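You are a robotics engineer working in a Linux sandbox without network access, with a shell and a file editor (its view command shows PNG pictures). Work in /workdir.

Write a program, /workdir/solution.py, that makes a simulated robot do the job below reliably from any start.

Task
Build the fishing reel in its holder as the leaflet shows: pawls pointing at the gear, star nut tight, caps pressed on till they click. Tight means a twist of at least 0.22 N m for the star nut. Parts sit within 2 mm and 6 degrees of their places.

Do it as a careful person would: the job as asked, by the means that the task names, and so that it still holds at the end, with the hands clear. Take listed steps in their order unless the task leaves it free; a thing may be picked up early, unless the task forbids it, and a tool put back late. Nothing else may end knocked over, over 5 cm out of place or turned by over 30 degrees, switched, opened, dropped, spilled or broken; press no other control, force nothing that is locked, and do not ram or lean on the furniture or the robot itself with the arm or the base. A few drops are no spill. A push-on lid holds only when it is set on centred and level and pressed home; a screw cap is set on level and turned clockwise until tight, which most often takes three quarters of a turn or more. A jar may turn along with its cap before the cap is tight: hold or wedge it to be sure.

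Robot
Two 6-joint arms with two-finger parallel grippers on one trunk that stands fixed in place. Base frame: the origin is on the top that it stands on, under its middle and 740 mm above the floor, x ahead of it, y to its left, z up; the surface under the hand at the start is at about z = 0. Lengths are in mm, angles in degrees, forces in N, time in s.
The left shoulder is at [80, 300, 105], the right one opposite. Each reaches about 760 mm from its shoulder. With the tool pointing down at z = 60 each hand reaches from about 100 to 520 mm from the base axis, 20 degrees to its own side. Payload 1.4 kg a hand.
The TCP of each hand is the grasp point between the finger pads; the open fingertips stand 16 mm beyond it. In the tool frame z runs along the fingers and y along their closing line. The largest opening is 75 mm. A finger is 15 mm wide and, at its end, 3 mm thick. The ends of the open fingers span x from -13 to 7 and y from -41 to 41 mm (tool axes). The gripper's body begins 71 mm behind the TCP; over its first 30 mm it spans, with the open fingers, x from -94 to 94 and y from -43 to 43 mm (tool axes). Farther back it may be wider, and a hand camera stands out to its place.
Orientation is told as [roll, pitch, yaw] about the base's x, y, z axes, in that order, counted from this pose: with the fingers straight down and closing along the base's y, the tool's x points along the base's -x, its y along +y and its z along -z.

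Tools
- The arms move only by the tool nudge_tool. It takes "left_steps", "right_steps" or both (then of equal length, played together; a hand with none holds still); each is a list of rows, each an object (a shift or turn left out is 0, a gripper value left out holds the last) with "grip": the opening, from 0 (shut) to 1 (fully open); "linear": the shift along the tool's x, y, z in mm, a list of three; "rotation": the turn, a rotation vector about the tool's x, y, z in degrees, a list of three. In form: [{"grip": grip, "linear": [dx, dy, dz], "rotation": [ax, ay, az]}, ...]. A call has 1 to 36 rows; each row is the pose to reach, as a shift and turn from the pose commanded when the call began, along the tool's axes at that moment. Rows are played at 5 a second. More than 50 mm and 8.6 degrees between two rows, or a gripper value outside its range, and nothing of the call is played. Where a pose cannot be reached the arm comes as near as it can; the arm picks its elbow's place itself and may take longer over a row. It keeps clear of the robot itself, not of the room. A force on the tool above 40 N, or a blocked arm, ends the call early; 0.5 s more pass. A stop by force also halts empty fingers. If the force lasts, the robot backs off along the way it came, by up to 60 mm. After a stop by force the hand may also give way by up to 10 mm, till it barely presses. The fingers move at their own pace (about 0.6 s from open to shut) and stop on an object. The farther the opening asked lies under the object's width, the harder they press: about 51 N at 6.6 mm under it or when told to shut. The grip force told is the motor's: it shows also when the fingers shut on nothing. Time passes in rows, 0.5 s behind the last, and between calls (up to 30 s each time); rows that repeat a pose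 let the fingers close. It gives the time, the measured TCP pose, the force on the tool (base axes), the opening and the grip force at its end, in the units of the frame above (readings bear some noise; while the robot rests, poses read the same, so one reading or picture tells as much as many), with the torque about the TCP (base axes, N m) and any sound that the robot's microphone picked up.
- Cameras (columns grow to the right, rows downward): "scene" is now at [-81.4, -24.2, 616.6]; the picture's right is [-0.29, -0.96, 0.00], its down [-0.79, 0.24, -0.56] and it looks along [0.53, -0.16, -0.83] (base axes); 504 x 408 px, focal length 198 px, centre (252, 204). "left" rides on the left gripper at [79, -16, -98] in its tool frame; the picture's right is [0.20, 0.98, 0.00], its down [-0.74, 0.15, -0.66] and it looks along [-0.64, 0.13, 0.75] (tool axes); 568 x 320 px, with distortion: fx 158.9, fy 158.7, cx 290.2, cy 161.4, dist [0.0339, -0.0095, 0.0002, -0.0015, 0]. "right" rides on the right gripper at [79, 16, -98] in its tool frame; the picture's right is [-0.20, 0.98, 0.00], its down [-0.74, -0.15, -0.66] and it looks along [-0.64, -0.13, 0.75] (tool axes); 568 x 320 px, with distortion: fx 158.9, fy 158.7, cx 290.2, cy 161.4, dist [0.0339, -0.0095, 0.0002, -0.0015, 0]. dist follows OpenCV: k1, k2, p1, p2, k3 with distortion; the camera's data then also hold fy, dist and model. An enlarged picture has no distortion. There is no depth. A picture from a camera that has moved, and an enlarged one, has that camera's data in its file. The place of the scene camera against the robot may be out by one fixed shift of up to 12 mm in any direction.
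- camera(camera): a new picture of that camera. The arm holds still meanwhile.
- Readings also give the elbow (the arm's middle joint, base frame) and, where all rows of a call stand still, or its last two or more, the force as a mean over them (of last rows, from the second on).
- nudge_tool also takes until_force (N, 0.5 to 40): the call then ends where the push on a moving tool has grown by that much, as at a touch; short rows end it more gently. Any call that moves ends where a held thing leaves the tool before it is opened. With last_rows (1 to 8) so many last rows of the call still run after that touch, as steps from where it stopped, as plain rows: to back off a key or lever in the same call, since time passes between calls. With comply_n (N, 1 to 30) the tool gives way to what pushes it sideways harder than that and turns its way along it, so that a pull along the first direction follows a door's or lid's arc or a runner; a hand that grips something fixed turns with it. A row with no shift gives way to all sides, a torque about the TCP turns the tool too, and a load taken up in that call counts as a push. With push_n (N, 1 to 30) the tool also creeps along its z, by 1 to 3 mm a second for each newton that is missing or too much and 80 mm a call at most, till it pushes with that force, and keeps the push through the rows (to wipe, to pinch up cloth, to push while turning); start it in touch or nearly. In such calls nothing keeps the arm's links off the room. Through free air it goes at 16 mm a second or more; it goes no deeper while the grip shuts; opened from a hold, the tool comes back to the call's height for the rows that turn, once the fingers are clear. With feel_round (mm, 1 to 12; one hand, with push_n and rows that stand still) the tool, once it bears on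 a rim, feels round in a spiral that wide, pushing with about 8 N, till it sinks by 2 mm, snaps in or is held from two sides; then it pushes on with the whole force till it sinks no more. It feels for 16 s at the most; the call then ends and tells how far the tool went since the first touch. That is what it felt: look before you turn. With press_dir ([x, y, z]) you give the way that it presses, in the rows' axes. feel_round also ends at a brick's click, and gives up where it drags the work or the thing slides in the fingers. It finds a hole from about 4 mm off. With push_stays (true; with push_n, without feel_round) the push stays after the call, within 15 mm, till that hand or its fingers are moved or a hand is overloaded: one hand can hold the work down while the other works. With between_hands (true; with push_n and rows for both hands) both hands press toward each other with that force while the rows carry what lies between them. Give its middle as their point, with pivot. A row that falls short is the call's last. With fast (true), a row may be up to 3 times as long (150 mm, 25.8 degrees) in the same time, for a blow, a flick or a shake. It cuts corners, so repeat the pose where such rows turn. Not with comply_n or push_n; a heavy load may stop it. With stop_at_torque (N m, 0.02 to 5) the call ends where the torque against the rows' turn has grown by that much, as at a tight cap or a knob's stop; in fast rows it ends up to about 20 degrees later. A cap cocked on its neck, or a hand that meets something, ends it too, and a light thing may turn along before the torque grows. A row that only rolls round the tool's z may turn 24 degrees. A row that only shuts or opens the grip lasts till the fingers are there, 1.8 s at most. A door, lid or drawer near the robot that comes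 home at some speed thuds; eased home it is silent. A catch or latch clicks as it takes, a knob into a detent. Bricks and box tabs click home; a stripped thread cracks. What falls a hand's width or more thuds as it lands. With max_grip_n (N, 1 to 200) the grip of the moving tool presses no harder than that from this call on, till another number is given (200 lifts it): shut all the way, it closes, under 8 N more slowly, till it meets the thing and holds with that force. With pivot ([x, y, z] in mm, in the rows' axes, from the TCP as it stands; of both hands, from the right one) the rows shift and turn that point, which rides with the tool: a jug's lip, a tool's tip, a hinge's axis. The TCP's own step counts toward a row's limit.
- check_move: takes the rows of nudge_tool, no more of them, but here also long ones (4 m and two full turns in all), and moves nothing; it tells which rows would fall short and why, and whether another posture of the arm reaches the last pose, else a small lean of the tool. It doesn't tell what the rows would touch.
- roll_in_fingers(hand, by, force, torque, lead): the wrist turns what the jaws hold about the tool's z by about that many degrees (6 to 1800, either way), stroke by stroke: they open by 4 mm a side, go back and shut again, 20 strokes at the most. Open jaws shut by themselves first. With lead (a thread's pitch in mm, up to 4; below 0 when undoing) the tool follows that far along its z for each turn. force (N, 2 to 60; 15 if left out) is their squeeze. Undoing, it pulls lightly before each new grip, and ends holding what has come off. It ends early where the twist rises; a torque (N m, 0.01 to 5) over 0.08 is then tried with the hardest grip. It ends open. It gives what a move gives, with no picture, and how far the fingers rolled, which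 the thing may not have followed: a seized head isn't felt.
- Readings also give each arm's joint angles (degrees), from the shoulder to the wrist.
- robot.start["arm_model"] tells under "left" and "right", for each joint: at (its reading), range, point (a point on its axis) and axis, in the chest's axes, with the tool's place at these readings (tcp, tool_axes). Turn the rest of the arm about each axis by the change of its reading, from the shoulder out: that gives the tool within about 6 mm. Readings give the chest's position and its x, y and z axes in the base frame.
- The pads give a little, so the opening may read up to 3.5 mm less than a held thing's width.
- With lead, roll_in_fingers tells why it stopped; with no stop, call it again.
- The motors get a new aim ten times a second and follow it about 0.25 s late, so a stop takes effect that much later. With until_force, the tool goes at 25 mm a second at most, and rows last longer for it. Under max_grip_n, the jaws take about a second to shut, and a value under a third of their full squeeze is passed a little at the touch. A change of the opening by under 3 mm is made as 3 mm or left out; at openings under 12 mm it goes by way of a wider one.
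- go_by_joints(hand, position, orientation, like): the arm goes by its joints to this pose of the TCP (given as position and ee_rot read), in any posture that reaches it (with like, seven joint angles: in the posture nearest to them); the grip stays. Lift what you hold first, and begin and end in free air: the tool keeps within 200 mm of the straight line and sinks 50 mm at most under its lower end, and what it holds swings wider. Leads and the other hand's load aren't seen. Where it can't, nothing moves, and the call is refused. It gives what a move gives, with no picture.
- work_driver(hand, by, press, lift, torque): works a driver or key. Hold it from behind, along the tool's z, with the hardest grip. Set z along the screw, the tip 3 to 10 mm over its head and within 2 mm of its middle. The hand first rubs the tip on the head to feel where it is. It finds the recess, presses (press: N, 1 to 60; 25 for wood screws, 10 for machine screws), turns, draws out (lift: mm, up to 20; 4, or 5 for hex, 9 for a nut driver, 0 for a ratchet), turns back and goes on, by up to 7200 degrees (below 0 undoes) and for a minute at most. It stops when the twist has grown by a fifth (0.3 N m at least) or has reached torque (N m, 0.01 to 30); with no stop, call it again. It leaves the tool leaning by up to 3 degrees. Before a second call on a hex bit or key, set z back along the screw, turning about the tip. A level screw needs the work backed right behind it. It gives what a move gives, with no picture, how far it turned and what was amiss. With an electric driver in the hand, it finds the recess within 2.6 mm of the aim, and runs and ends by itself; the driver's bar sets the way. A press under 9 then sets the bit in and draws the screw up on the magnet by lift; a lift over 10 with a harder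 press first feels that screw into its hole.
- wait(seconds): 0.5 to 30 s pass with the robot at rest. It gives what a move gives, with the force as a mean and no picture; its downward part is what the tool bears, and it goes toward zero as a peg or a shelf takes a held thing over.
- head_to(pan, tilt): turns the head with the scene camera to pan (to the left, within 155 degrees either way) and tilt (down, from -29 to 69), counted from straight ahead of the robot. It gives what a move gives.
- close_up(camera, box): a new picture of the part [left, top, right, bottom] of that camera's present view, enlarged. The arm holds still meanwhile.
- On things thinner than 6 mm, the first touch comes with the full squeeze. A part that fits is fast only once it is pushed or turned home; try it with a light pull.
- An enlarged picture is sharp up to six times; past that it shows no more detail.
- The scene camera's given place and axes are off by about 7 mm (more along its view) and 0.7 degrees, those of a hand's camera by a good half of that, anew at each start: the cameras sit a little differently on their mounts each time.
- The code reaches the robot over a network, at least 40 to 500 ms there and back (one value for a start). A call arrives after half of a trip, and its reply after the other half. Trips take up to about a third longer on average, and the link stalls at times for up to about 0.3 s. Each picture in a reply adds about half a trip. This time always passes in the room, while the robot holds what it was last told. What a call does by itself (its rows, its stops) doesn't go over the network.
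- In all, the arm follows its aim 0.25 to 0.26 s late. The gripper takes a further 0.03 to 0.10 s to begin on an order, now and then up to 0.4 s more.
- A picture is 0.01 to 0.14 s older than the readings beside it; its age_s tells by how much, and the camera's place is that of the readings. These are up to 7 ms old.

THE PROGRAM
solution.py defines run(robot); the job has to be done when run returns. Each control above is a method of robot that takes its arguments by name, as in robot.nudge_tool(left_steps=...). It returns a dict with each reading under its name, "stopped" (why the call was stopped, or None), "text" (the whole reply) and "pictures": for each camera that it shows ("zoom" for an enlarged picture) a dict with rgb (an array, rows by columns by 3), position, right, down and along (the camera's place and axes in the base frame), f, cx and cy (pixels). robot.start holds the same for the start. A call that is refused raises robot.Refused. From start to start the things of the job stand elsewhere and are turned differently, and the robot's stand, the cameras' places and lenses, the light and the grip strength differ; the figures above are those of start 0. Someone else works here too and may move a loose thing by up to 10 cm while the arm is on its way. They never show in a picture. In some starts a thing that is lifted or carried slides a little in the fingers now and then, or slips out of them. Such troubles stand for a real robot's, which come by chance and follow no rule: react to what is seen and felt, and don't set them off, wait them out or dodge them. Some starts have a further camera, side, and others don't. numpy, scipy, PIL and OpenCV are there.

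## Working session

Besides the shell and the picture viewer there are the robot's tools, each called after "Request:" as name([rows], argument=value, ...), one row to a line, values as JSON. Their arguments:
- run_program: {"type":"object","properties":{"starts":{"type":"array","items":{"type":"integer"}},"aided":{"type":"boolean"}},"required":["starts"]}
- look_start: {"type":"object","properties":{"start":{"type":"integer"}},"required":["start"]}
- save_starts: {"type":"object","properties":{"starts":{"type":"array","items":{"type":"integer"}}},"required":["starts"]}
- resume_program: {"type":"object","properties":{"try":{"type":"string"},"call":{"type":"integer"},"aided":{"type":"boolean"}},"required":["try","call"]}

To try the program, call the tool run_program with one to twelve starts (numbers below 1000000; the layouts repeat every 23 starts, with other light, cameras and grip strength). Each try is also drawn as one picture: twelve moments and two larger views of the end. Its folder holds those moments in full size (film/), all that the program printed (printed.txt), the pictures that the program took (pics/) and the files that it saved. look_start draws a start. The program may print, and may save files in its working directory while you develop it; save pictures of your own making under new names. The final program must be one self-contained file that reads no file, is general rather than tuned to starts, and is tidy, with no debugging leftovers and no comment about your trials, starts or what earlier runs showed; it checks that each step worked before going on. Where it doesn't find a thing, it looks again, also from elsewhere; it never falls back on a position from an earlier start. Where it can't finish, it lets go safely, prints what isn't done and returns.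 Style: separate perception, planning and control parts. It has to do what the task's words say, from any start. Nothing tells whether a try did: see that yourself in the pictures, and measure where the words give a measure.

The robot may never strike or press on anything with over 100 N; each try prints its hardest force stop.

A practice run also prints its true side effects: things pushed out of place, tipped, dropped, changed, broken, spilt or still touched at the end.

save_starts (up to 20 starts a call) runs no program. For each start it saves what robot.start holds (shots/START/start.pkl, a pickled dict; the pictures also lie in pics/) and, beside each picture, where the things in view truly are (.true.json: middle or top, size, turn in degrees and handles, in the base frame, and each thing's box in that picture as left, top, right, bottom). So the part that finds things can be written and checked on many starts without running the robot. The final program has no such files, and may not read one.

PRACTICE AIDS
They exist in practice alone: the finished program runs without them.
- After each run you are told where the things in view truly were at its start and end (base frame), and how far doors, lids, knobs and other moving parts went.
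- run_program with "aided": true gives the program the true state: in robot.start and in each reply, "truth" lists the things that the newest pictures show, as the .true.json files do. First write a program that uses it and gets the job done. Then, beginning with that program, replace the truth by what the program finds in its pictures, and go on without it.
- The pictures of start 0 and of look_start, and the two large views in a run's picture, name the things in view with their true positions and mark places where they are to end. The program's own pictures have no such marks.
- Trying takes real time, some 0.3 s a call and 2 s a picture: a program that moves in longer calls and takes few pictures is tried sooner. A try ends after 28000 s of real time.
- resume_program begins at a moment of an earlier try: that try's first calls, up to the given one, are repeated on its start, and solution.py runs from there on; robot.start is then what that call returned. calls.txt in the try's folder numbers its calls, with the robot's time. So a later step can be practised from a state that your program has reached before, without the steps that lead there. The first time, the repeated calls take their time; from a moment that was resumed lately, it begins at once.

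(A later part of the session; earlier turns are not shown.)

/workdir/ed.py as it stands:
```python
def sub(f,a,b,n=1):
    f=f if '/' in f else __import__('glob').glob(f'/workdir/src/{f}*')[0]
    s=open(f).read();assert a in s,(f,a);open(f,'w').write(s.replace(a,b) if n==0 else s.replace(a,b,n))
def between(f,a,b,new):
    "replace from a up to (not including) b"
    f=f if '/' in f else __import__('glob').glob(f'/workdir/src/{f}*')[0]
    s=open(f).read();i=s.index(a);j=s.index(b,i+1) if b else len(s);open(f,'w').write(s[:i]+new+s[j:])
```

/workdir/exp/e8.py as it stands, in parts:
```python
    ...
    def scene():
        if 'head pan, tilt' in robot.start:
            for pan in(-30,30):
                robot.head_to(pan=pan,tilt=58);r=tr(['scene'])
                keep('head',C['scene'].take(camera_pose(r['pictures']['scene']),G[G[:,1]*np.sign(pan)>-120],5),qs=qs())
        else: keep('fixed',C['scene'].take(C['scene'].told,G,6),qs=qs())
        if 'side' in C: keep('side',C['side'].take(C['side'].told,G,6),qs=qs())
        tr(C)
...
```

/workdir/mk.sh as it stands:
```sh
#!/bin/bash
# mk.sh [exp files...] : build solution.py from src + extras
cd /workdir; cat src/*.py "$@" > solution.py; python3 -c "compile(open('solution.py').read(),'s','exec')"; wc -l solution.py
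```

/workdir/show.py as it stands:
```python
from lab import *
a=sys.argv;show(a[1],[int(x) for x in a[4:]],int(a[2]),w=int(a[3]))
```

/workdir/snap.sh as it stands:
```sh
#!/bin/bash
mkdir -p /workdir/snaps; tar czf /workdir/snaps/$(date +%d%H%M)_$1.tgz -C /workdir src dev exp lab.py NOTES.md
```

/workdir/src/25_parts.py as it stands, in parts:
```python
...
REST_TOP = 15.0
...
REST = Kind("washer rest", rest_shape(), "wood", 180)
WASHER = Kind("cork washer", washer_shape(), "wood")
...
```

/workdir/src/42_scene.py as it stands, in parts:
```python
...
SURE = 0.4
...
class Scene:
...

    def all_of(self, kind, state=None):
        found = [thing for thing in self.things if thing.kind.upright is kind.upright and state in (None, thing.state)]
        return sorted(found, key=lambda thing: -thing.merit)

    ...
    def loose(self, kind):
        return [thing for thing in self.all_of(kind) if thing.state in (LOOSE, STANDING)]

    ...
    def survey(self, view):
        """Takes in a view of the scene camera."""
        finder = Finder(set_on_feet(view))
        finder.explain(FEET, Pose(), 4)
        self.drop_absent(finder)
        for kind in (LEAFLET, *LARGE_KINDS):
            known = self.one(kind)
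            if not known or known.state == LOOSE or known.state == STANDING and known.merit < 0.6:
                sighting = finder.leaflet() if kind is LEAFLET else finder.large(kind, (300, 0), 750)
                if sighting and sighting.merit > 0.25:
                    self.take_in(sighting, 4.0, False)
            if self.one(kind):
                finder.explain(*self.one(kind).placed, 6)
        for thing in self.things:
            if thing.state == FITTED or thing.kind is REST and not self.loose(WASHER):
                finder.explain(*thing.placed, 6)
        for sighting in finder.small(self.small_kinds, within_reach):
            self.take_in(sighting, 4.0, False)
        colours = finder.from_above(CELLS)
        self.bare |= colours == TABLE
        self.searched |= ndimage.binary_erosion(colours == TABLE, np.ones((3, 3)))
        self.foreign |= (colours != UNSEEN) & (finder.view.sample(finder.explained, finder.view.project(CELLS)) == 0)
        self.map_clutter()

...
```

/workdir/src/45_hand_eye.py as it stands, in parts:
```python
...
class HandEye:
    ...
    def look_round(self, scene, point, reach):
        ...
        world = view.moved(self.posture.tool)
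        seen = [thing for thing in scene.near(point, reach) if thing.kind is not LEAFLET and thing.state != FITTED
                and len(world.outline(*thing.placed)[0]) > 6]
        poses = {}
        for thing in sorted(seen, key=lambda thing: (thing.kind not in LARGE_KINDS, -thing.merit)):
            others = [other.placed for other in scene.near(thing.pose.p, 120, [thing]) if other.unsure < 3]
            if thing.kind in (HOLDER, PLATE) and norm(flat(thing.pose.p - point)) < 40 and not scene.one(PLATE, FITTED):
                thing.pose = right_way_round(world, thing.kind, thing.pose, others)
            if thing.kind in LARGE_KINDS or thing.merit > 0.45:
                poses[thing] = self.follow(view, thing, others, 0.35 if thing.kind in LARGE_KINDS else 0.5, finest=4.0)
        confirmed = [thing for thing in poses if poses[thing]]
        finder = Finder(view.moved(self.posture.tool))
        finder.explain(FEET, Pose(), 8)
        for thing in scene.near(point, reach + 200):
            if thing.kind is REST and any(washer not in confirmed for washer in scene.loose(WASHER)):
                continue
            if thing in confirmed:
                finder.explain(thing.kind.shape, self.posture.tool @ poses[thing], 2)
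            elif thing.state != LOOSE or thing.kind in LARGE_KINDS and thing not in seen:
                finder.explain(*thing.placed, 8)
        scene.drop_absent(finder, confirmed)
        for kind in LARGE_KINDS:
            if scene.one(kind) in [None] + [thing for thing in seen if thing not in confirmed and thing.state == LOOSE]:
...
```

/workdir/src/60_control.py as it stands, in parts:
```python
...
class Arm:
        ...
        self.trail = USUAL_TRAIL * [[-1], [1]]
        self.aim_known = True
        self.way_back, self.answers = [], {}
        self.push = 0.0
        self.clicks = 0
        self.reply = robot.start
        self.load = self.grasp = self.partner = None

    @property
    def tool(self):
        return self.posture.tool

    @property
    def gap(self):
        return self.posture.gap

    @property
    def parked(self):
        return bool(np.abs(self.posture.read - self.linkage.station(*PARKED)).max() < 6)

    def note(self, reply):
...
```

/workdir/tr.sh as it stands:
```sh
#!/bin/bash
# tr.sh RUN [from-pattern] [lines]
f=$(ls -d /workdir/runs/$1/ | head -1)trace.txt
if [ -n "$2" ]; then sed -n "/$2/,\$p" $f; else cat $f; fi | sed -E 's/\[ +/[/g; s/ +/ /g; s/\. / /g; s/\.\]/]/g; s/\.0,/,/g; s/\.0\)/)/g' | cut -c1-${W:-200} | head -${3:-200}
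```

```bash
cd /workdir && W=170 ./tr.sh 038_start84 "DROP cork" 400 | grep -v "TEXT stops\|slide" | head -60
```

```text
1013.7 DROP cork washer [510.1 -261.7 108 ]
1013.7 PRINT Once more: DROP cork washer
1016.8 travel right [[425, -268, 144]]
1019.2 follow #252 holder ok 0.73 158 tool [-0.1 0.5 0.1] [0 0.1 -0 ] thing [-0.1 -0.3] 0.00
1019.2 follow #253 pressure plate ok 0.70 121 tool [-0.1 -0.1 -0.1] [-0.1 0.1 -0 ] thing [1.1 0.7] 0.00
1019.2 follow #254 handle ok 0.68 100 tool [-0.1 0.1 -0.3] [0.1 0.1 -0.1] thing [3.8 -4.4] 0.00
1019.2 follow #255 washer rest ok 0.58 167 tool [-0.2 -0 -0.2] [0.1 0.1 -0.1] thing [2.1 -0 ] -0.60
1019.2 follow #256 star nut ok 0.63 115 tool [-0.2 0 0.1] [0 0 -0] thing [1 -0.4] -0.20
1019.2 round #257 ['holder 0.67 [400.4 -208.2]', 'pressure plate 0.80 [542.3 -112.4]', 'handle 0.66 [507.8 -414.9]', 'washer rest 0.62 [597.9 -293.4]', 'star nut 0.57 [54
1019.2 plan cork washer ('right', 1, 10)
1019.2 travel right [[514, -275, 76]]
1025.2 follow #258 holder ok 0.72 35 tool [0.7 0.1 0.3] [0 -0.1 -0 ] thing [-0.5 -0 ] -0.20
1025.2 follow #259 washer rest ok 0.54 241 tool [0 0.1 0.2] [0 0 0] thing [-0.3 -0.7] -0.20
1025.2 follow #260 star nut ok 0.68 190 tool [-0.1 0.1 0.2] [-0 0 0] thing [0.1 -0.7] -0.10
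1025.2 round #261 ['holder 0.67 [400 -208.2]', 'washer rest 0.62 [597.5 -294.1]', 'star nut 0.57 [544.5 -351.7]'] err [-0.5 0.9 -1.5 1.4 -0.5 -0.3 -3.4 5.7 1.6]
1025.2 PRINT Once more: the cork washer isn't where it was
1025.2 travel right [[465, -278, 144]]
1029.7 follow #262 holder ok 0.82 64 tool [1.1 0.4 -0.3] [0.1 -0.2 -0.1] thing [-0.8 -0.5] -0.30
1029.7 follow #263 pressure plate ok 0.72 148 tool [-0.2 -0 -0.2] [-0 0.1 0 ] thing [1.5 0.3] -0.00
1029.7 follow #264 handle ok 0.72 120 tool [0 -0 0] [0 0 0] thing [-0.2 0 ] -0.00
1029.7 follow #265 washer rest ok 0.61 192 tool [-0.1 -0.1 -0.1] [0 0.1 -0 ] thing [1.7 0.4] 0.00
1029.7 follow #266 star nut ok 0.65 138 tool [-0.2 -0 0.1] [-0 0 -0] thing [1.1 0.3] -0.20
1029.7 round #267 ['holder 0.67 [399.2 -208.8]', 'pressure plate 0.80 [543.7 -112 ]', 'handle 0.66 [507.7 -414.8]', 'washer rest 0.62 [599.2 -293.8]', 'star nut 0.57 [545
1029.7 plan cork washer ('right', 1, 10)
1029.7 travel right [[516, -275, 76]]
1035.6 follow #268 holder ok 0.68 31 tool [0 -0.8 -0.1] [-0 -0 0.1] thing [0 1.2] 1.10
1035.6 follow #269 washer rest ok 0.55 243 tool [0 -0.2 0.4] [-0 -0 -0] thing [-1.4 2.1] 0.30
1035.6 follow #270 star nut ok 0.69 191 tool [-0.1 -0.1 0.4] [-0 0 -0] thing [-0.4 1.5] 0.40
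1035.6 round #271 ['holder 0.67 [399.2 -207.5]', 'washer rest 0.62 [597.8 -291.7]', 'star nut 0.57 [545.2 -349.9]'] err [-0.5 0.9 -1.5 1.3 -0.6 -0.3 -3 5.2 1.9]
1035.6 PRINT Once more: the cork washer isn't where it was
1035.6 travel right [[466, -278, 144]]
1039.2 follow #272 holder ok 0.79 67 tool [0.5 0.8 -0.2] [0.1 -0.1 -0.1] thing [-0.4 -1.3] -1.00
1039.2 follow #273 pressure plate ok 0.71 150 tool [-0 0 0] [0 0 0] thing [0.1 -0.1] -0.00
1039.2 follow #274 handle ok 0.71 121 tool [0 0 0.1] [-0 0 0] thing [-0.2 0 ] -0.00
1039.2 follow #275 washer rest ok 0.62 192 tool [-0 0.1 -0.1] [0 0.1 0 ] thing [1.3 -1.8] -0.20
1039.2 follow #276 star nut ok 0.66 140 tool [-0 0.1 0 ] [0 0 0] thing [0.5 -1.1] -0.30
1039.2 round #277 ['holder 0.67 [398.9 -208.8]', 'pressure plate 0.80 [543.9 -112.1]', 'handle 0.66 [507.5 -414.8]', 'washer rest 0.62 [599.2 -293.5]', 'star nut 0.57 [54
1039.2 plan cork washer ('right', 1, 10)
1039.2 travel right [[517, -275, 76]]
1045.0 follow #278 holder ok 0.72 31 tool [-0.3 -0.6 -0.3] [-0 -0 0.1] thing [0.3 0.9] 0.90
1045.0 follow #279 washer rest ok 0.54 247 tool [-0 -0.2 0.2] [-0 0 -0] thing [-0.7 1.7] 0.20
1045.0 follow #280 star nut ok 0.68 190 tool [-0.1 -0.1 0.3] [-0 0 -0] thing [-0 0.9] 0.30
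1045.0 round #281 ['holder 0.67 [399.2 -207.8]', 'washer rest 0.62 [598.5 -291.9]', 'star nut 0.57 [545.7 -350 ]'] err [-0.5 0.9 -1.4 1.2 -0.5 -0.4 -2.9 5.3 2.3]
1045.0 PRINT Once more: the cork washer isn't where it was
1045.0 travel right [[467, -278, 145]]
1048.6 follow #282 holder ok 0.80 64 tool [0.7 0.7 -0.2] [0.1 -0.1 -0.1] thing [-0.5 -1.1] -0.80
1048.6 follow #283 pressure plate ok 0.73 152 tool [0 -0 -0] [-0 0 -0] thing [-0.1 0.3] 0.00
1048.6 follow #284 handle ok 0.71 122 tool [-0.1 -0 -0 ] [0 0 -0] thing [0.4 -0.1] -0.00
1048.6 follow #285 washer rest ok 0.62 197 tool [-0 0.1 -0.1] [0 0.1 0 ] thing [1.1 -1.5] -0.10
1048.6 follow #286 star nut ok 0.66 140 tool [-0 0.1 0 ] [0 0 0] thing [0.5 -0.9] -0.20
1048.6 round #287 ['holder 0.67 [398.7 -209 ]', 'pressure plate 0.80 [543.8 -111.8]', 'handle 0.66 [507.9 -414.9]', 'washer rest 0.62 [599.5 -293.3]', 'star nut 0.57 [546
1048.6 plan cork washer ('right', 1, 10)
1048.6 travel right [[516, -275, 76]]
1054.4 follow #288 holder ok 0.67 32 tool [-0.5 -0.7 -0.3] [-0 0 0.1] thing [0.6 1 ] 1.00
1054.4 follow #289 washer rest ok 0.54 240 tool [0.1 -0.2 0.4] [-0 -0 -0] thing [-1.3 1.5] 0.30
1054.4 follow #290 star nut ok 0.70 190 tool [-0.1 -0.1 0.3] [-0 0 -0] thing [-0.5 0.9] 0.40
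1054.4 round #291 ['holder 0.67 [399.3 -207.9]', 'washer rest 0.62 [598.2 -291.8]', 'star nut 0.57 [545.6 -350 ]'] err [-0.6 0.9 -1.3 1.1 -0.4 -0.4 -3 5.3 2.8]
1054.4 PRINT Once more: the cork washer isn't where it was
1054.4 travel right [[466, -278, 145]]
1057.9 follow #292 holder ok 0.81 63 tool [0.6 0.5 -0.2] [0.1 -0.1 -0.1] thing [-0.5 -0.8] -1.00
```

```bash
cd /workdir && grep "TRUTH cork" runs/038_start84/trace.txt | awk '$1>1012 && $1<1400' | head -3; grep "round #257\|round #267" runs/038_start84/trace.txt | cut -c150-400;  grep "DROP cork" runs/038_start87/trace.txt | head -1; grep "TRUTH cork" runs/038_start87/trace.txt | grep -m2 " [12].0)"; W=420 ./tr.sh 038_start87 "DROP cork" 400 | grep " round" | head -4; cat src/40_finding.py; python3 show.py 038_start84 2 700 257 261
```

```text
1218.1       TRUTH cork washer (551.0, -272.0, 5.0) -59.00 tilt 12
1220.6       TRUTH cork washer (552.0, -272.0, 18.0) -59.00 tilt 13
1222.4       TRUTH cork washer (399.0, -210.0, 134.0) -144.00 tilt 2
93.4]', 'star nut 0.57 [ 544.5 -351. ]', 'cork washer 0.42 [ 549.9 -273.8]'] err [-0.5  0.9 -1.5  1.3 -0.6 -0.3 -4.   5.6  1.5]
93.8]', 'star nut 0.57 [ 545.6 -351.5]', 'cork washer 0.41 [ 551.6 -274. ]'] err [-0.5  0.9 -1.5  1.3 -0.6 -0.2 -2.9  5.9  1.5]
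 740.9 DROP cork washer [ 487.8 -243.3  113.6]
 745.3 round #247 ['holder 0.66 [399.8 -207.3]', 'handle cap 0.84 [517.3 -111.4]', 'handle 0.64 [663.5 -247.9]', 'sleeve 0.61 [434.2 -361.6]', 'star nut 0.56 [644.8 -344.1]', 'washer rest 0.54 [554.1 -271.2]'] err [-0.9 0.2 0.1 3.4 3.1 -1.7 12 -0.5 0 ]
 759.4 round #248 [] err [-0.4 -0.2 -0.1 0.2 1.7 2.8 1.1 -3.8 -2.9]
 824.3 round #253 [] err [-0.9 0.2 0.1 3.4 3.1 -1.7 12 -0.5 0 ]
 829.7 round #254 [] err [-0.9 0.2 0.1 3.4 3.1 -1.7 12 -0.5 0 ]

# ======================================================================================================
# Perception: finding the things on the table
# ======================================================================================================

TABLE, BLUE, RED, WARM, DARK, PLAIN, UNSEEN = range(7)
TABLE_GREEN = np.array([102.0, 128.0, 96.0], np.float32)
PAINTS = {name: np.array([0, *weights, 0], np.float32) for name, weights in {
    "blue": (1, 0, 0, 0.3, 0.3), "red": (0, 1, 0.2, 0.3, 0.3), "brass": (0, 0.3, 1, 0.7, 0.7),
    "steel": (0.2, 0, 0.7, 0.9, 1), "sealed": (1, 0, 0.7, 0.9, 1), "black": (0.2, 0, 0.2, 1, 0.8),
    "ivory": (0, 0, 1, 0.3, 0.9), "wood": (0, 0.4, 1, 0.3, 0.3), "paper": (0.2, 0.5, 0.5, 0, 1)}.items()}
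ON_TABLE = Doubt(spread((30, 30, 2), (0.3, 0.3, 20)))


def sort_colours(view):
    """Tells for each pixel whether it shows the green table, and if not, roughly which colour it has."""
    smooth = cv2.GaussianBlur(view.rgb.astype(np.float32), (0, 0), 1.0) + 6
    coarse = smooth[::4, ::4]
    ground = view.on_plane(np.dstack(np.meshgrid(*(np.arange(0, n, 4) for n in view.size))), 0)
    green = (coarse[..., 1] > np.maximum(1.06 * coarse[..., 0], 1.03 * coarse[..., 2])) & (coarse[..., 1] > 35)
    green &= view.filled[::4, ::4] & (np.hypot(ground[..., 0] - 250, ground[..., 1]) < 700)
    if green.sum() > 50:
        smooth *= TABLE_GREEN / np.median(coarse[green], 0)
    red, green, blue = cv2.split(smooth)
    usual = np.log(TABLE_GREEN[[0, 2]] / TABLE_GREEN[1])
    hue = np.log(np.dstack([red, blue]) / green[..., None]) / (usual @ usual)
    along, across = hue @ usual, hue @ np.array([usual[1], -usual[0]])
    washed_out = green > 1.5 * cv2.blur(green, (41, 41))
    table = (along > np.where(washed_out, 0.9, 0.38)) & (along < 2.5) & (np.abs(across) < 0.3 + 0.15 * along)
    tests = [~view.filled, table, (blue > 1.25 * red) & (blue > 1.05 * green),
             (red > 1.25 * green) & (red - green > 2.5 * (green - blue)) & (red > 45),
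             smooth.max(2) < 58, (red > 1.3 * blue) & (red > 0.9 * green)]
    return np.select(tests, [UNSEEN, TABLE, BLUE, RED, DARK, WARM], PLAIN).astype(np.uint8)


def painted_share(view, kind, pose):
    """How well the colours fit that a view shows where a thing would be."""
    part = view.around(pose(kind.shape.corners), 50, 2.0)
    colours = sort_colours(part)[silhouette(part, kind.shape, pose) > 0]
    colours = colours[(colours != TABLE) & (colours != UNSEEN)]
    return float(PAINTS[kind.paint][colours].mean()) if len(colours) else 0.0


def silhouette(view, shape, pose, margin=0.0, gap=0.0, mask=None):
    """The pixels that a shape covers, with a margin in pixels and a gap in mm around it."""
    mask = np.zeros(view.filled.shape, np.uint8) if mask is None else mask
    for piece in shape.pieces:
        points = pose(piece)
        points = points[(points - view.pose.p) @ view.pose.axis > 10]
        if len(points) > 2:
            hull = cv2.convexHull(np.round(np.clip(view.project(points), -20000, 20000)).astype(np.int32))
            cv2.fillConvexPoly(mask, hull, 1)
            border = margin + gap * view.f / max(norm(points.mean(0) - view.pose.p), 80.0)
            if border:
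                cv2.polylines(mask, [hull], True, 1, 2 * math.ceil(border))
    return mask


def set_on_feet(view):
    """Corrects the place of a scene camera by the robot's own feet in its picture."""
    coarse, fine = (view.around(FEET.corners, 70, finest) for finest in (0.6, 1.5))
    doubt = Doubt(spread(12, 0.8), about=view.pose.p)
    tries = slide_search(coarse, FEET, [Pose()], 70, slack=1.5)
    fits = [refine([coarse], FEET, pose, Pose(), doubt, widths=(4, 2, 1.2)) for pose in tries]
    if fits:
        fit = refine([fine], FEET, max(fits, key=lambda fit: fit.score).pose, Pose(), doubt, widths=(2, 1.2))
        if fit.score > 0.4 and fit.count > 40:
            return view.seen_from(fit.pose.inverse() @ view.pose)
    return view


def best_turn(view, shape, pose, others):
    """The turn about its own axis that lays a shape's marks on the most edges."""
    def suits(turn):
        turned = pose @ Pose(R=rot_z(turn))
        _, pixels, normals, weights = view.outline(shape.marks, turned, 4.0, [(shape, turned), *others])
        if len(pixels) < 6:
            return 0.0
        return weights @ match_edges(*view.edge_peaks(pixels, normals, 4), 0 * weights, 1.8)[1] / (weights.sum() + 10)
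    return max(np.arange(-90, 90, 2.5), key=lambda turn: suits(turn) + 0.03 * (turn == 0))


def covered(view, shape, pose, patch):
    """Which pixels of a patch a shape covers."""
    part = view.around(pose(shape.corners), 2)
    inside = patch + part.centre - view.centre
    return part.contains(inside) & (part.sample(silhouette(part, shape, pose, 1.5), inside) > 0)


def locate(view, shape, poses, reach, doubt, others=(), expected=None, finest=3.0, any_turn=False, in_plane=True):
    """The best fit of a shape near some poses: first on a coarse copy of the view, then on finer ones."""
    corners = np.concatenate([pose(shape.corners) for pose in poses[::1 + len(poses) // 6]])
    scale = min(1.6, 50 / shape.radius) * (2 if reach < 8 or not in_plane and shape.radius > 30 else 1)
    coarse, fine = (view.around(corners, reach + 4, k) for k in (scale, min(finest, 45 * finest / shape.radius)))
    keep = 12 if not in_plane else 3 if len(poses) > 1 or expected is not None else 1
    tries = slide_search(coarse, shape, poses, reach, others, keep, 1.0 if shape.radius < 30 else 2.0, in_plane)
    fits = [refine([coarse], shape, pose, expected or pose, doubt, others, (2.5, 1.5, 1.0), 3.0) for pose in tries]
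    if not fits:
        return Fit(poses[0], 0.0, 0.0)
    best = max(fits, key=lambda fit: fit.score * math.sqrt(fit.count)).pose
    turn = Pose(R=rot_z(best_turn(coarse, shape, best, others) if any_turn and shape.marks else 0))
    best, expected = best @ turn, (expected or best) @ turn
    if fine.f > 3 * coarse.f:
        best = refine([fine.shrunk(math.sqrt(coarse.f / fine.f))], shape, best, expected, doubt, others, (2.5, 1.5), 3.0).pose
    return refine([fine], shape, best, expected, doubt, others, (2.0, 1.4, 1.0), 3.0)


def place_upright(view, kind, point, reach, others=(), yaws=None):
    yaws = kind.yaws(min(20.0, 800 / kind.shape.radius)) if yaws is None else yaws
    return locate(view, kind.shape, [Pose(point, rot_z(yaw)) for yaw in yaws], reach, ON_TABLE, others, any_turn=True)


def place_over(view, kind, patch, point, others, finest=3.0):
    """Fits a kind near a point so that it covers a patch of pixels: how well that is borne out, and the fit."""
    shape, poses = kind.shape, []
    for yaw in kind.yaws(10):
        pose = Pose(point, rot_z(yaw))
        middle = pose(shape.cloud.mean(0))
        poses.append(pose.shifted(view.on_plane(patch.mean(0), middle[2]) - middle))
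    poses.sort(key=lambda pose: -covered(view, shape, pose, patch).mean())
    searches = [([pose], 5) for pose in poses[:12]] + [(poses, 5 + shape.radius)]
    fits = [locate(view, shape, *search, ON_TABLE, others, finest=finest) for search in searches]
    ranks = [fit.score * fit.count ** 0.25 * covered(view, shape, fit.pose, patch).mean() for fit in fits]
    return max(ranks), fits[np.argmax(ranks)]


def best_lie(view, thing, others):
    """Of all the ways that a part may stand or lie, the kind and the fit that a close view bears out best."""
    finder = Finder(view)
    near = silhouette(view, *thing.placed, gap=6.0) > 0
    patch = np.argwhere(near & (PAINTS[thing.kind.paint][finder.colours] > 0.6))[:, ::-1]
    if len(patch) < 12:
        return thing.kind, Fit(thing.pose, 0.0, 0.0)
    fits = {kind: place_over(view, kind, patch, thing.pose.p, others, 6.0) for kind in lies_of(thing.kind)}
    kind = max(fits, key=lambda kind: fits[kind][0])
    return kind, fits[kind][1]


def find_on_top(view, kind, shelf, others):
    """Looks for a part on top of a large thing, clear of some others; returns the best sighting or None."""
    height = shelf.pose.p[2] + SHELVES[shelf.kind]

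    def off_shelf(points):
        return shelf.kind.shape.distances(shelf.pose.inverse()(points))

    def rests(shape, pose):
        return (off_shelf(pose.p[None])[0] < 1 and hidden_share(shape, pose.raised(0.5), pose.p + 2000 * UP, others) < 0.15
                and hidden_share(shape, pose.raised(0.5), view.pose.p, others) < 0.5
                and all(norm(place.p - pose.p) > 5 for _, place in others))

    spots = shelf.pose([(x, y, SHELVES[shelf.kind]) for x, y in itertools.product(range(-75, 90, 30), repeat=2)])
    spots = spots[(off_shelf(spots) < 15) & view.contains(view.project(spots))]
    fits = [(lie, place_upright(view, lie, spot, 22, others)) for lie in lies_of(kind) for spot in spots]
    found = [Sighting({lie: (fit.score * painted_share(view, lie, fit.pose), fit.pose)}, height) for lie, fit in fits
             if fit.score > 0.3 and fit.count > 25 and rests(lie.shape, fit.pose.raised(height - fit.pose.p[2]))]
    return max(found, key=lambda sighting: sighting.merit, default=None)


def right_way_round(view, kind, pose, others):
    """A thing's pose, or another one if the thing suits the view clearly better when it is turned."""
    kept, turned = (place_upright(view, kind, pose.p, 25, others, yaws) for yaws in ([pose.yaw], None))
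    better = turned.score > kept.score + 0.04 and abs(wrap(turned.pose.yaw - pose.yaw)) > 8
    return Pose(flat(turned.pose.p), rot_z(turned.pose.yaw)) if better else pose


class Sighting:
    """Something seen on a surface at some height: for each kind that it might be, how well that suits (0 to 1) and a pose."""

    def __init__(self, guesses, height=0.0):
        ranked, self.height = sorted(guesses, key=lambda kind: guesses[kind][0]), height
        self.kind, self.merits = ranked[-1], {kind.upright: guesses[kind][0] for kind in ranked}
        self.merit, self.pose = guesses[self.kind]


class Finder:
    """Explains a view thing by thing, the large ones first."""

    def __init__(self, view):
        self.view, self.colours = view, sort_colours(view)
        self.explained = np.zeros(view.filled.shape, np.uint8)
        self.known = []
        for shape, pose in view.blockers:
            self.colours[silhouette(view, shape, pose, 0.012 * view.f) > 0] = UNSEEN

    def explain(self, shape, pose, gap=2.0):
        silhouette(self.view, shape, pose, 1.5, gap, self.explained)
        self.known.append((shape, pose))

    def from_above(self, grid):
        """The colours that points show."""
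        pixels = self.view.project(grid)
        return np.where(self.view.contains(pixels) & ((grid - self.view.pose.p) @ self.view.pose.axis > 1),
                        self.view.sample(self.colours, pixels), UNSEEN)

    def paint_share(self, kind, pose):
        colours = self.colours[(silhouette(self.view, kind.shape, pose) > 0) & (self.explained == 0)]
        colours = colours[(colours != TABLE) & (colours != UNSEEN)]
        return float(PAINTS[kind.paint][colours].mean()) if len(colours) else 0.0

    def judge(self, kind, fit):
        """How well a fit suits, by its edges, its colours and how much of it is seen."""
        top = fit.pose.raised(min(kind.shape.height, 16.0))(0.6 * kind.shape.radius * round_directions(12))
        seen = np.mean(self.from_above(top) != UNSEEN)
        return Sighting({kind: (fit.score * self.paint_share(kind, fit.pose) * min(1.0, 0.3 + seen), fit.pose)})

    def leaflet(self):
        """Looks for a leaning white board with table in front of it."""
        def rows(across):
            return np.array([(x, -97 + share * (97 + LEAFLET_TOP), 265 * share) for x in across for share in shares(4)[:, 0]])
        face, beside = rows(np.linspace(-195, 195, 7)), rows((-230, 230))
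        front = np.array([(x, -112, 0) for x in np.linspace(-195, 195, 7)])
        places = np.array(list(itertools.product(range(100, 1000, 20), range(-700, 700, 20), [0])), float)
        best = (0.0, places[0], 0)
        for yaw in range(-170, 0, 5):
            near = places[np.mean(self.from_above(places[:, None] + front @ rot_z(-yaw)) == TABLE, 1) > 0.25]
            near = near[PAINTS["paper"][self.from_above(near[:, None] + face[::4] @ rot_z(-yaw))].mean(1) > 0.2]
            on, off = (PAINTS["paper"][self.from_above(near[:, None] + points @ rot_z(-yaw))].mean(1)
                       for points in (face, beside))
            merit = on - 0.3 * off + 0.3 * np.mean(self.from_above(near[:, None] + front @ rot_z(-yaw)) == TABLE, 1)
            if len(near) and merit.max() > best[0]:
                best = (float(merit.max()), near[merit.argmax()], yaw)
        fit = place_upright(self.view, LEAFLET, best[1], 35, yaws=best[2] + np.arange(-6, 7, 2))
        return Sighting({LEAFLET: (fit.score * min(best[0], 1.0), fit.pose)})

    def large(self, kind, middle, reach):
        """Looks for a large thing by its colour and then by its outline."""
        radius = LARGE_KINDS[kind]
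        steps = np.arange(-reach - 2 * radius, reach + 2 * radius, 4.0)
        grid = np.dstack(np.meshgrid(middle[0] + steps, middle[1] + steps, [min(kind.shape.height, 16.0)]))
        colours = self.from_above(grid)
        paint = np.where(self.view.sample(self.explained, self.view.project(grid)), 0, PAINTS[kind.paint][colours])
        inner, outer = (cv2.GaussianBlur(paint, (0, 0), k * radius / 4) for k in (0.45, 1.1))
        merit = (inner - 0.6 * outer) * (cv2.GaussianBlur((colours == TABLE).astype(np.float32), (0, 0), radius / 4) > 0.15)
        tops = np.argwhere((merit == ndimage.maximum_filter(merit, int(radius / 4))) & (merit > 0.18))
        tops = sorted(tops, key=lambda top: -merit[top[0], top[1]])[:4]
        fits = [place_upright(self.view, kind, flat(grid[row, column]), 0.6 * radius, self.known) for row, column in tops]
        return max((self.judge(kind, fit) for fit in fits), key=lambda found: found.merit, default=None)

    def blobs(self):
        """Unexplained patches of a small part's size that have table around them: middle and pixels of each."""
        foreign = (self.colours != TABLE) & (self.colours != UNSEEN) & (self.explained == 0)
        foreign = cv2.morphologyEx(foreign.astype(np.uint8), cv2.MORPH_CLOSE, np.ones((3, 3), np.uint8))
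        _, labels, boxes, middles = cv2.connectedComponentsWithStats(foreign)
        found = []
        for label in 1 + np.flatnonzero(boxes[1:, 4] > 12):
            left, top, width, height, area = boxes[label]
            point = self.view.on_plane(middles[label], 8)
            scale = self.view.scale(point)
            if not 30 < area / scale ** 2 < 4500 or max(width, height) > 130 * scale or norm(point) > 1100:
                continue
            circle = middles[label] + (0.6 * max(width, height) + 3 * scale) * round_directions(24)[:, :2]
            around = self.view.sample(self.colours, circle)
            if np.mean(around == TABLE) > 0.3 and np.mean(around == UNSEEN) < 0.2:
                pixels = np.argwhere(labels[top:top + height, left:left + width] == label)[:, ::-1] + [left, top]
                found.append((middles[label], pixels))
        return sorted(found, key=lambda blob: -len(blob[1]))

    def identify(self, pixels, kinds):
        """Tries each kind on a patch."""
        guesses = {}
        for kind in kinds:
            paint = float(PAINTS[kind.paint][self.view.sample(self.colours, pixels)].mean())
            point = self.view.on_plane(pixels.mean(0), 0.75 * kind.shape.height)
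            scale = self.view.scale(point)
            span = np.ptp(pixels, axis=0).max() / scale
            if paint < 0.35 or span < 0.7 * kind.shape.radius:
                continue
            others = [(shape, pose) for shape, pose in self.known if norm(pose.p - point) < shape.radius + 2 * shape.height]
            if kind is kind.upright:
                fit = place_upright(self.view, kind, flat(point), 6 + 0.3 * span, others)
            else:
                fit = place_over(self.view, kind, pixels, flat(point), others)[1]
            inside = covered(self.view, kind.shape, fit.pose, pixels)
            if inside.any() and fit.count > 8:
                paint = float(PAINTS[kind.paint][self.view.sample(self.colours, pixels[inside])].mean())
                guesses[kind] = (fit.score * paint * inside.mean() ** 0.5, fit.pose)
        return Sighting(guesses) if guesses else None

    def small(self, kinds, wanted=lambda point: True):
        """All small things at places that are wanted."""
        found, tried = [], set()
        for _ in range(2):
            for middle, pixels in self.blobs():
                pixels = pixels[self.view.sample(self.explained, pixels) == 0]
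                mark = (len(pixels), *np.round(middle))
                if mark not in tried and len(pixels) > 12 and wanted(self.view.on_plane(middle, 8)):
                    tried.add(mark)
                    sighting = self.identify(pixels, kinds)
                    if sighting and sighting.merit > 0.3:
                        found.append(sighting)
                        self.explain(sighting.kind.shape, sighting.pose)
        return found
```

View /workdir/v/a.png

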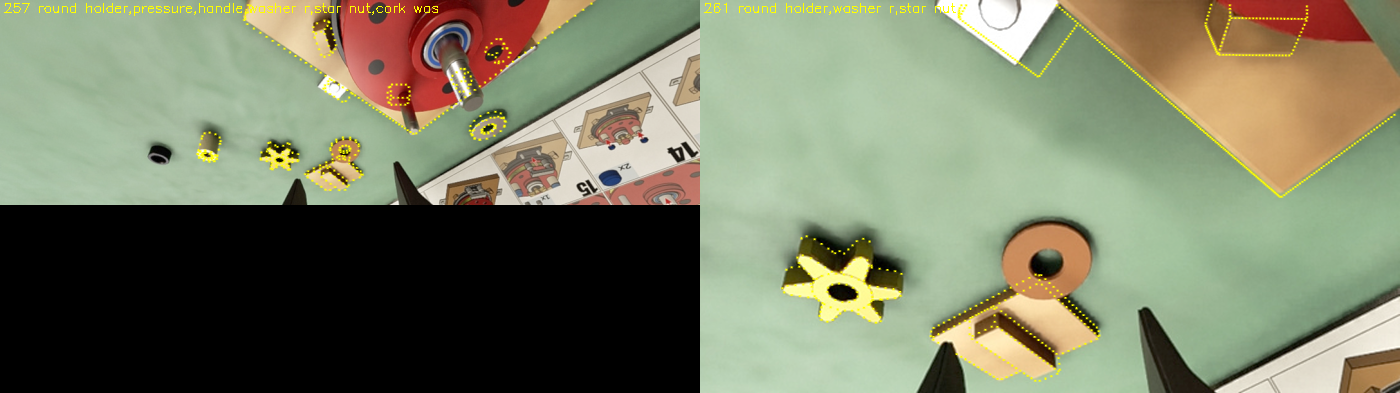

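```bash
cd /workdir && python3 - <<'E'
from ed import *
sub('45','if thing.kind is REST and any(washer not in confirmed for washer in scene.loose(WASHER)):','if thing.kind is REST and any(washer not in confirmed for washer in scene.resting_washers):')
sub('45','thing.merit > 0.45:','thing.merit >= SURE:')
sub('42','thing.kind is REST and not self.loose(WASHER):','thing.kind is REST and not self.resting_washers:')
sub('42','''    def all_of(self''','''    @property
    def resting_washers(self):
        return [washer for washer in self.loose(WASHER) if washer.pose.p[2] > REST_TOP / 2]

    def all_of(self''')
E
grep -n "PRINT\|far as" runs/038_start78/trace.txt | sed -E 's/ +/ /g' | cut -c1-110; W=150 ./tr.sh 038_start78 "PICK.*tipped handle cap" 60 | grep -v "TEXT stops" | head -32
```

```text
232: 245.8 PRINT Once more: DROP pawl
423: 430.1 PRINT Once more: DROP gear
442: 448.9 PRINT Once more: the gear isn't where it was
455: 462.3 PRINT Once more: the gear isn't where it was
468: 478.3 PRINT Once more: the gear isn't where it was
481: 493.3 PRINT Once more: the gear isn't where it was
495: 529.5 PRINT Once more: the gear isn't where it was
1222:1220.2 PRINT Once more: DROP star nut
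1708:1714.3 PRINT Once more: DROP spindle cap
1785:1834.5 TEXT left hand out of reach, approached as far as the arm can: row 1 (row 1: the arm would meet th
1788:1835.9 TEXT left hand out of reach, approached as far as the arm can: row 3 (row 3: the arm would meet th
1812:1882.7 TEXT left hand out of reach, approached as far as the arm can: row 1 (row 1: joint 4 at its end (1
1814:1883.6 TEXT left hand out of reach, approached as far as the arm can: row 1 (row 1: joint 4 at its end (1
2090:2248.2 PRINT Once more: DROP handle
2275:2392.3 PRINT Once more: DROP handle cap
2310:2423.1 PRINT Once more: the tipped handle cap 90 isn't between the fingers
2335:2445.8 PRINT Once more: the tipped handle cap 90 isn't between the fingers
2361:2467.0 PRINT Once more: the tipped handle cap 90 isn't between the fingers
2386:2491.0 PRINT Once more: the tipped handle cap 90 isn't between the fingers
2450:2553.0 PRINT Once more: no free way for the arm
2626:2729.3 PRINT The reel is built.
2405.3 PICK left tipped handle cap 90 [569.2 167.7 0 ] r 526 way -5 lean 35 spare 6.00
2405.3 travel left [[562, 170, 42]]
2408.0 follow #644 tipped handle cap 90 FAIL 0.34 96 tool [0 0 0] [0 0 0] thing [0 0] 0.00
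2408.0 follow #645 tipped handle cap 90 FAIL ASTRAY 0.37 98 tool [0 0 0] [0 0 0] thing [0 0] 0.00
2408.0 follow #646 tipped handle cap 90 ok 0.34 96 tool [0.3 0 -1.2] [-0 0 -0.1] thing [-1.2 -0.4] 4.40
2409.6 slide [-2 -0.7 1.5] miss [0.2 0.7 0.5] 0.20 F [3.9 -1.4 0.4] tip z 26.34
2410.7 slide [-0.2 -0.7 -6.5] miss [1.4 -0.8 5.2] 0.50 F [-0.5 0.3 1 ] tip z 25.03
2410.7 follow #647 tipped handle cap 90 FAIL 0.35 99 tool [0 0 0] [0 0 0] thing [0 0] 0.00
2410.7 follow #648 tipped handle cap 90 FAIL ASTRAY 0.35 99 tool [0 0 0] [0 0 0] thing [0 0] 0.00
2410.7 follow #649 tipped handle cap 90 ok 0.35 99 tool [2 1.7 0.1] [0.1 -0.2 0.1] thing [-0.8 -1 ] 0.10
2412.2 slide [-4.1 -1.9 -5.3] miss [1.9 0.4 0.1] 0.20 F [-1.8 0.4 -0.6] tip z 19.90
2413.7 slide [-1.9 -0.4 -14 ] miss [0.6 0.3 0.8] 0.10 F [-0.5 -0.8 0.6] tip z 6.67
2415.4 slide [-0.6 -0.3 -9.2] miss [-0.4 -0.1 1.7] 0.20 F [-0.6 0.8 3.8] tip z -0.84
2416.5 slide [0.3 0.1 -3.7] miss [-0.3 0.1 3.6] 0.10 F [0.6 1.3 5.2] tip z -0.95
2416.5 felt -0.95
2417.6 slide [1 -0.2 2 ] miss [-0.8 1.1 -1.6] 0.10 F [-2.3 0.2 0.6] tip z 0.30
2418.7 slide [0.8 -1.1 1.6] miss [-1.1 -0.1 -1.7] 0.50 F [-2.4 1.3 0.1] tip z 0.25
2418.7 TRUTH handle cap (571, 168, 9) 40.00 tilt 120
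2420.1 closed 17.30 61.20
2423.1 slide [0 0 23.9] miss [-1.4 -1.4 -2.1] 0.20 F [0.4 0.9 -1.3] tip z 22.29
2423.1 PRINT Once more: the tipped handle cap 90 isn't between the fingers
2423.1 plan tipped handle cap 90 None
2423.1 travel left [[533, 175, 82]]
2425.6 follow #650 tipped handle cap 90 FAIL 0.46 45 tool [0 0 0] [0 0 0] thing [0 0] 0.00
2425.6 round #651 ['tipped handle cap 90 0.51 [571.2 168.4]'] err [0.6 0 -0.5 2.7 -0.8 3.8 4.4 -5.3 -3.2]
2425.6 travel left [[551, 173, 82]]
2427.9 LIE #652 tipped handle cap 90 -> tipped handle cap 90 0.37 [566.1 168.6 -0.9] 157 slant 40
2427.9 plan tipped handle cap 90 None
2427.9 STAND_UP tipped handle cap 90
2427.9 PICK left tipped handle cap 90 [566.1 168.6 0 ] r 522 way -8 lean 41 spare 6.00
2427.9 travel left [[558, 171, 42]]
2431.5 follow #653 tipped handle cap 90 ok 0.44 93 tool [-0.9 -0 -2.1] [0 0.2 -0.1] thing [0.4 0.4] 5.40
```

```bash
cd /workdir && ./snap.sh ctx15a && ./mk.sh dev/trace.py && wc -l solution.py src/*.py && python3 -m pyflakes solution.py 2>&1 | head; ls snaps | tail -3; ls runs | tail -8
```

```text
3328 solution.py
  3328 solution.py
    17 src/00_head.py
   122 src/10_geometry.py
    89 src/15_kinematics.py
   292 src/20_solids.py
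   224 src/25_parts.py
   275 src/30_vision.py
    43 src/35_cameras.py
   292 src/40_finding.py
   169 src/42_scene.py
   230 src/45_hand_eye.py
   429 src/55_planning.py
   264 src/60_control.py
   733 src/70_job.py
  6507 total
python3.13: No module named pyflakes
040030_ctx14a.tgz
040243_ctx14b.tgz
040315_ctx15a.tgz
038_start87
038_start88
038_start89
039_start49
039_start53
039_start59
039_start76
040_start76
```

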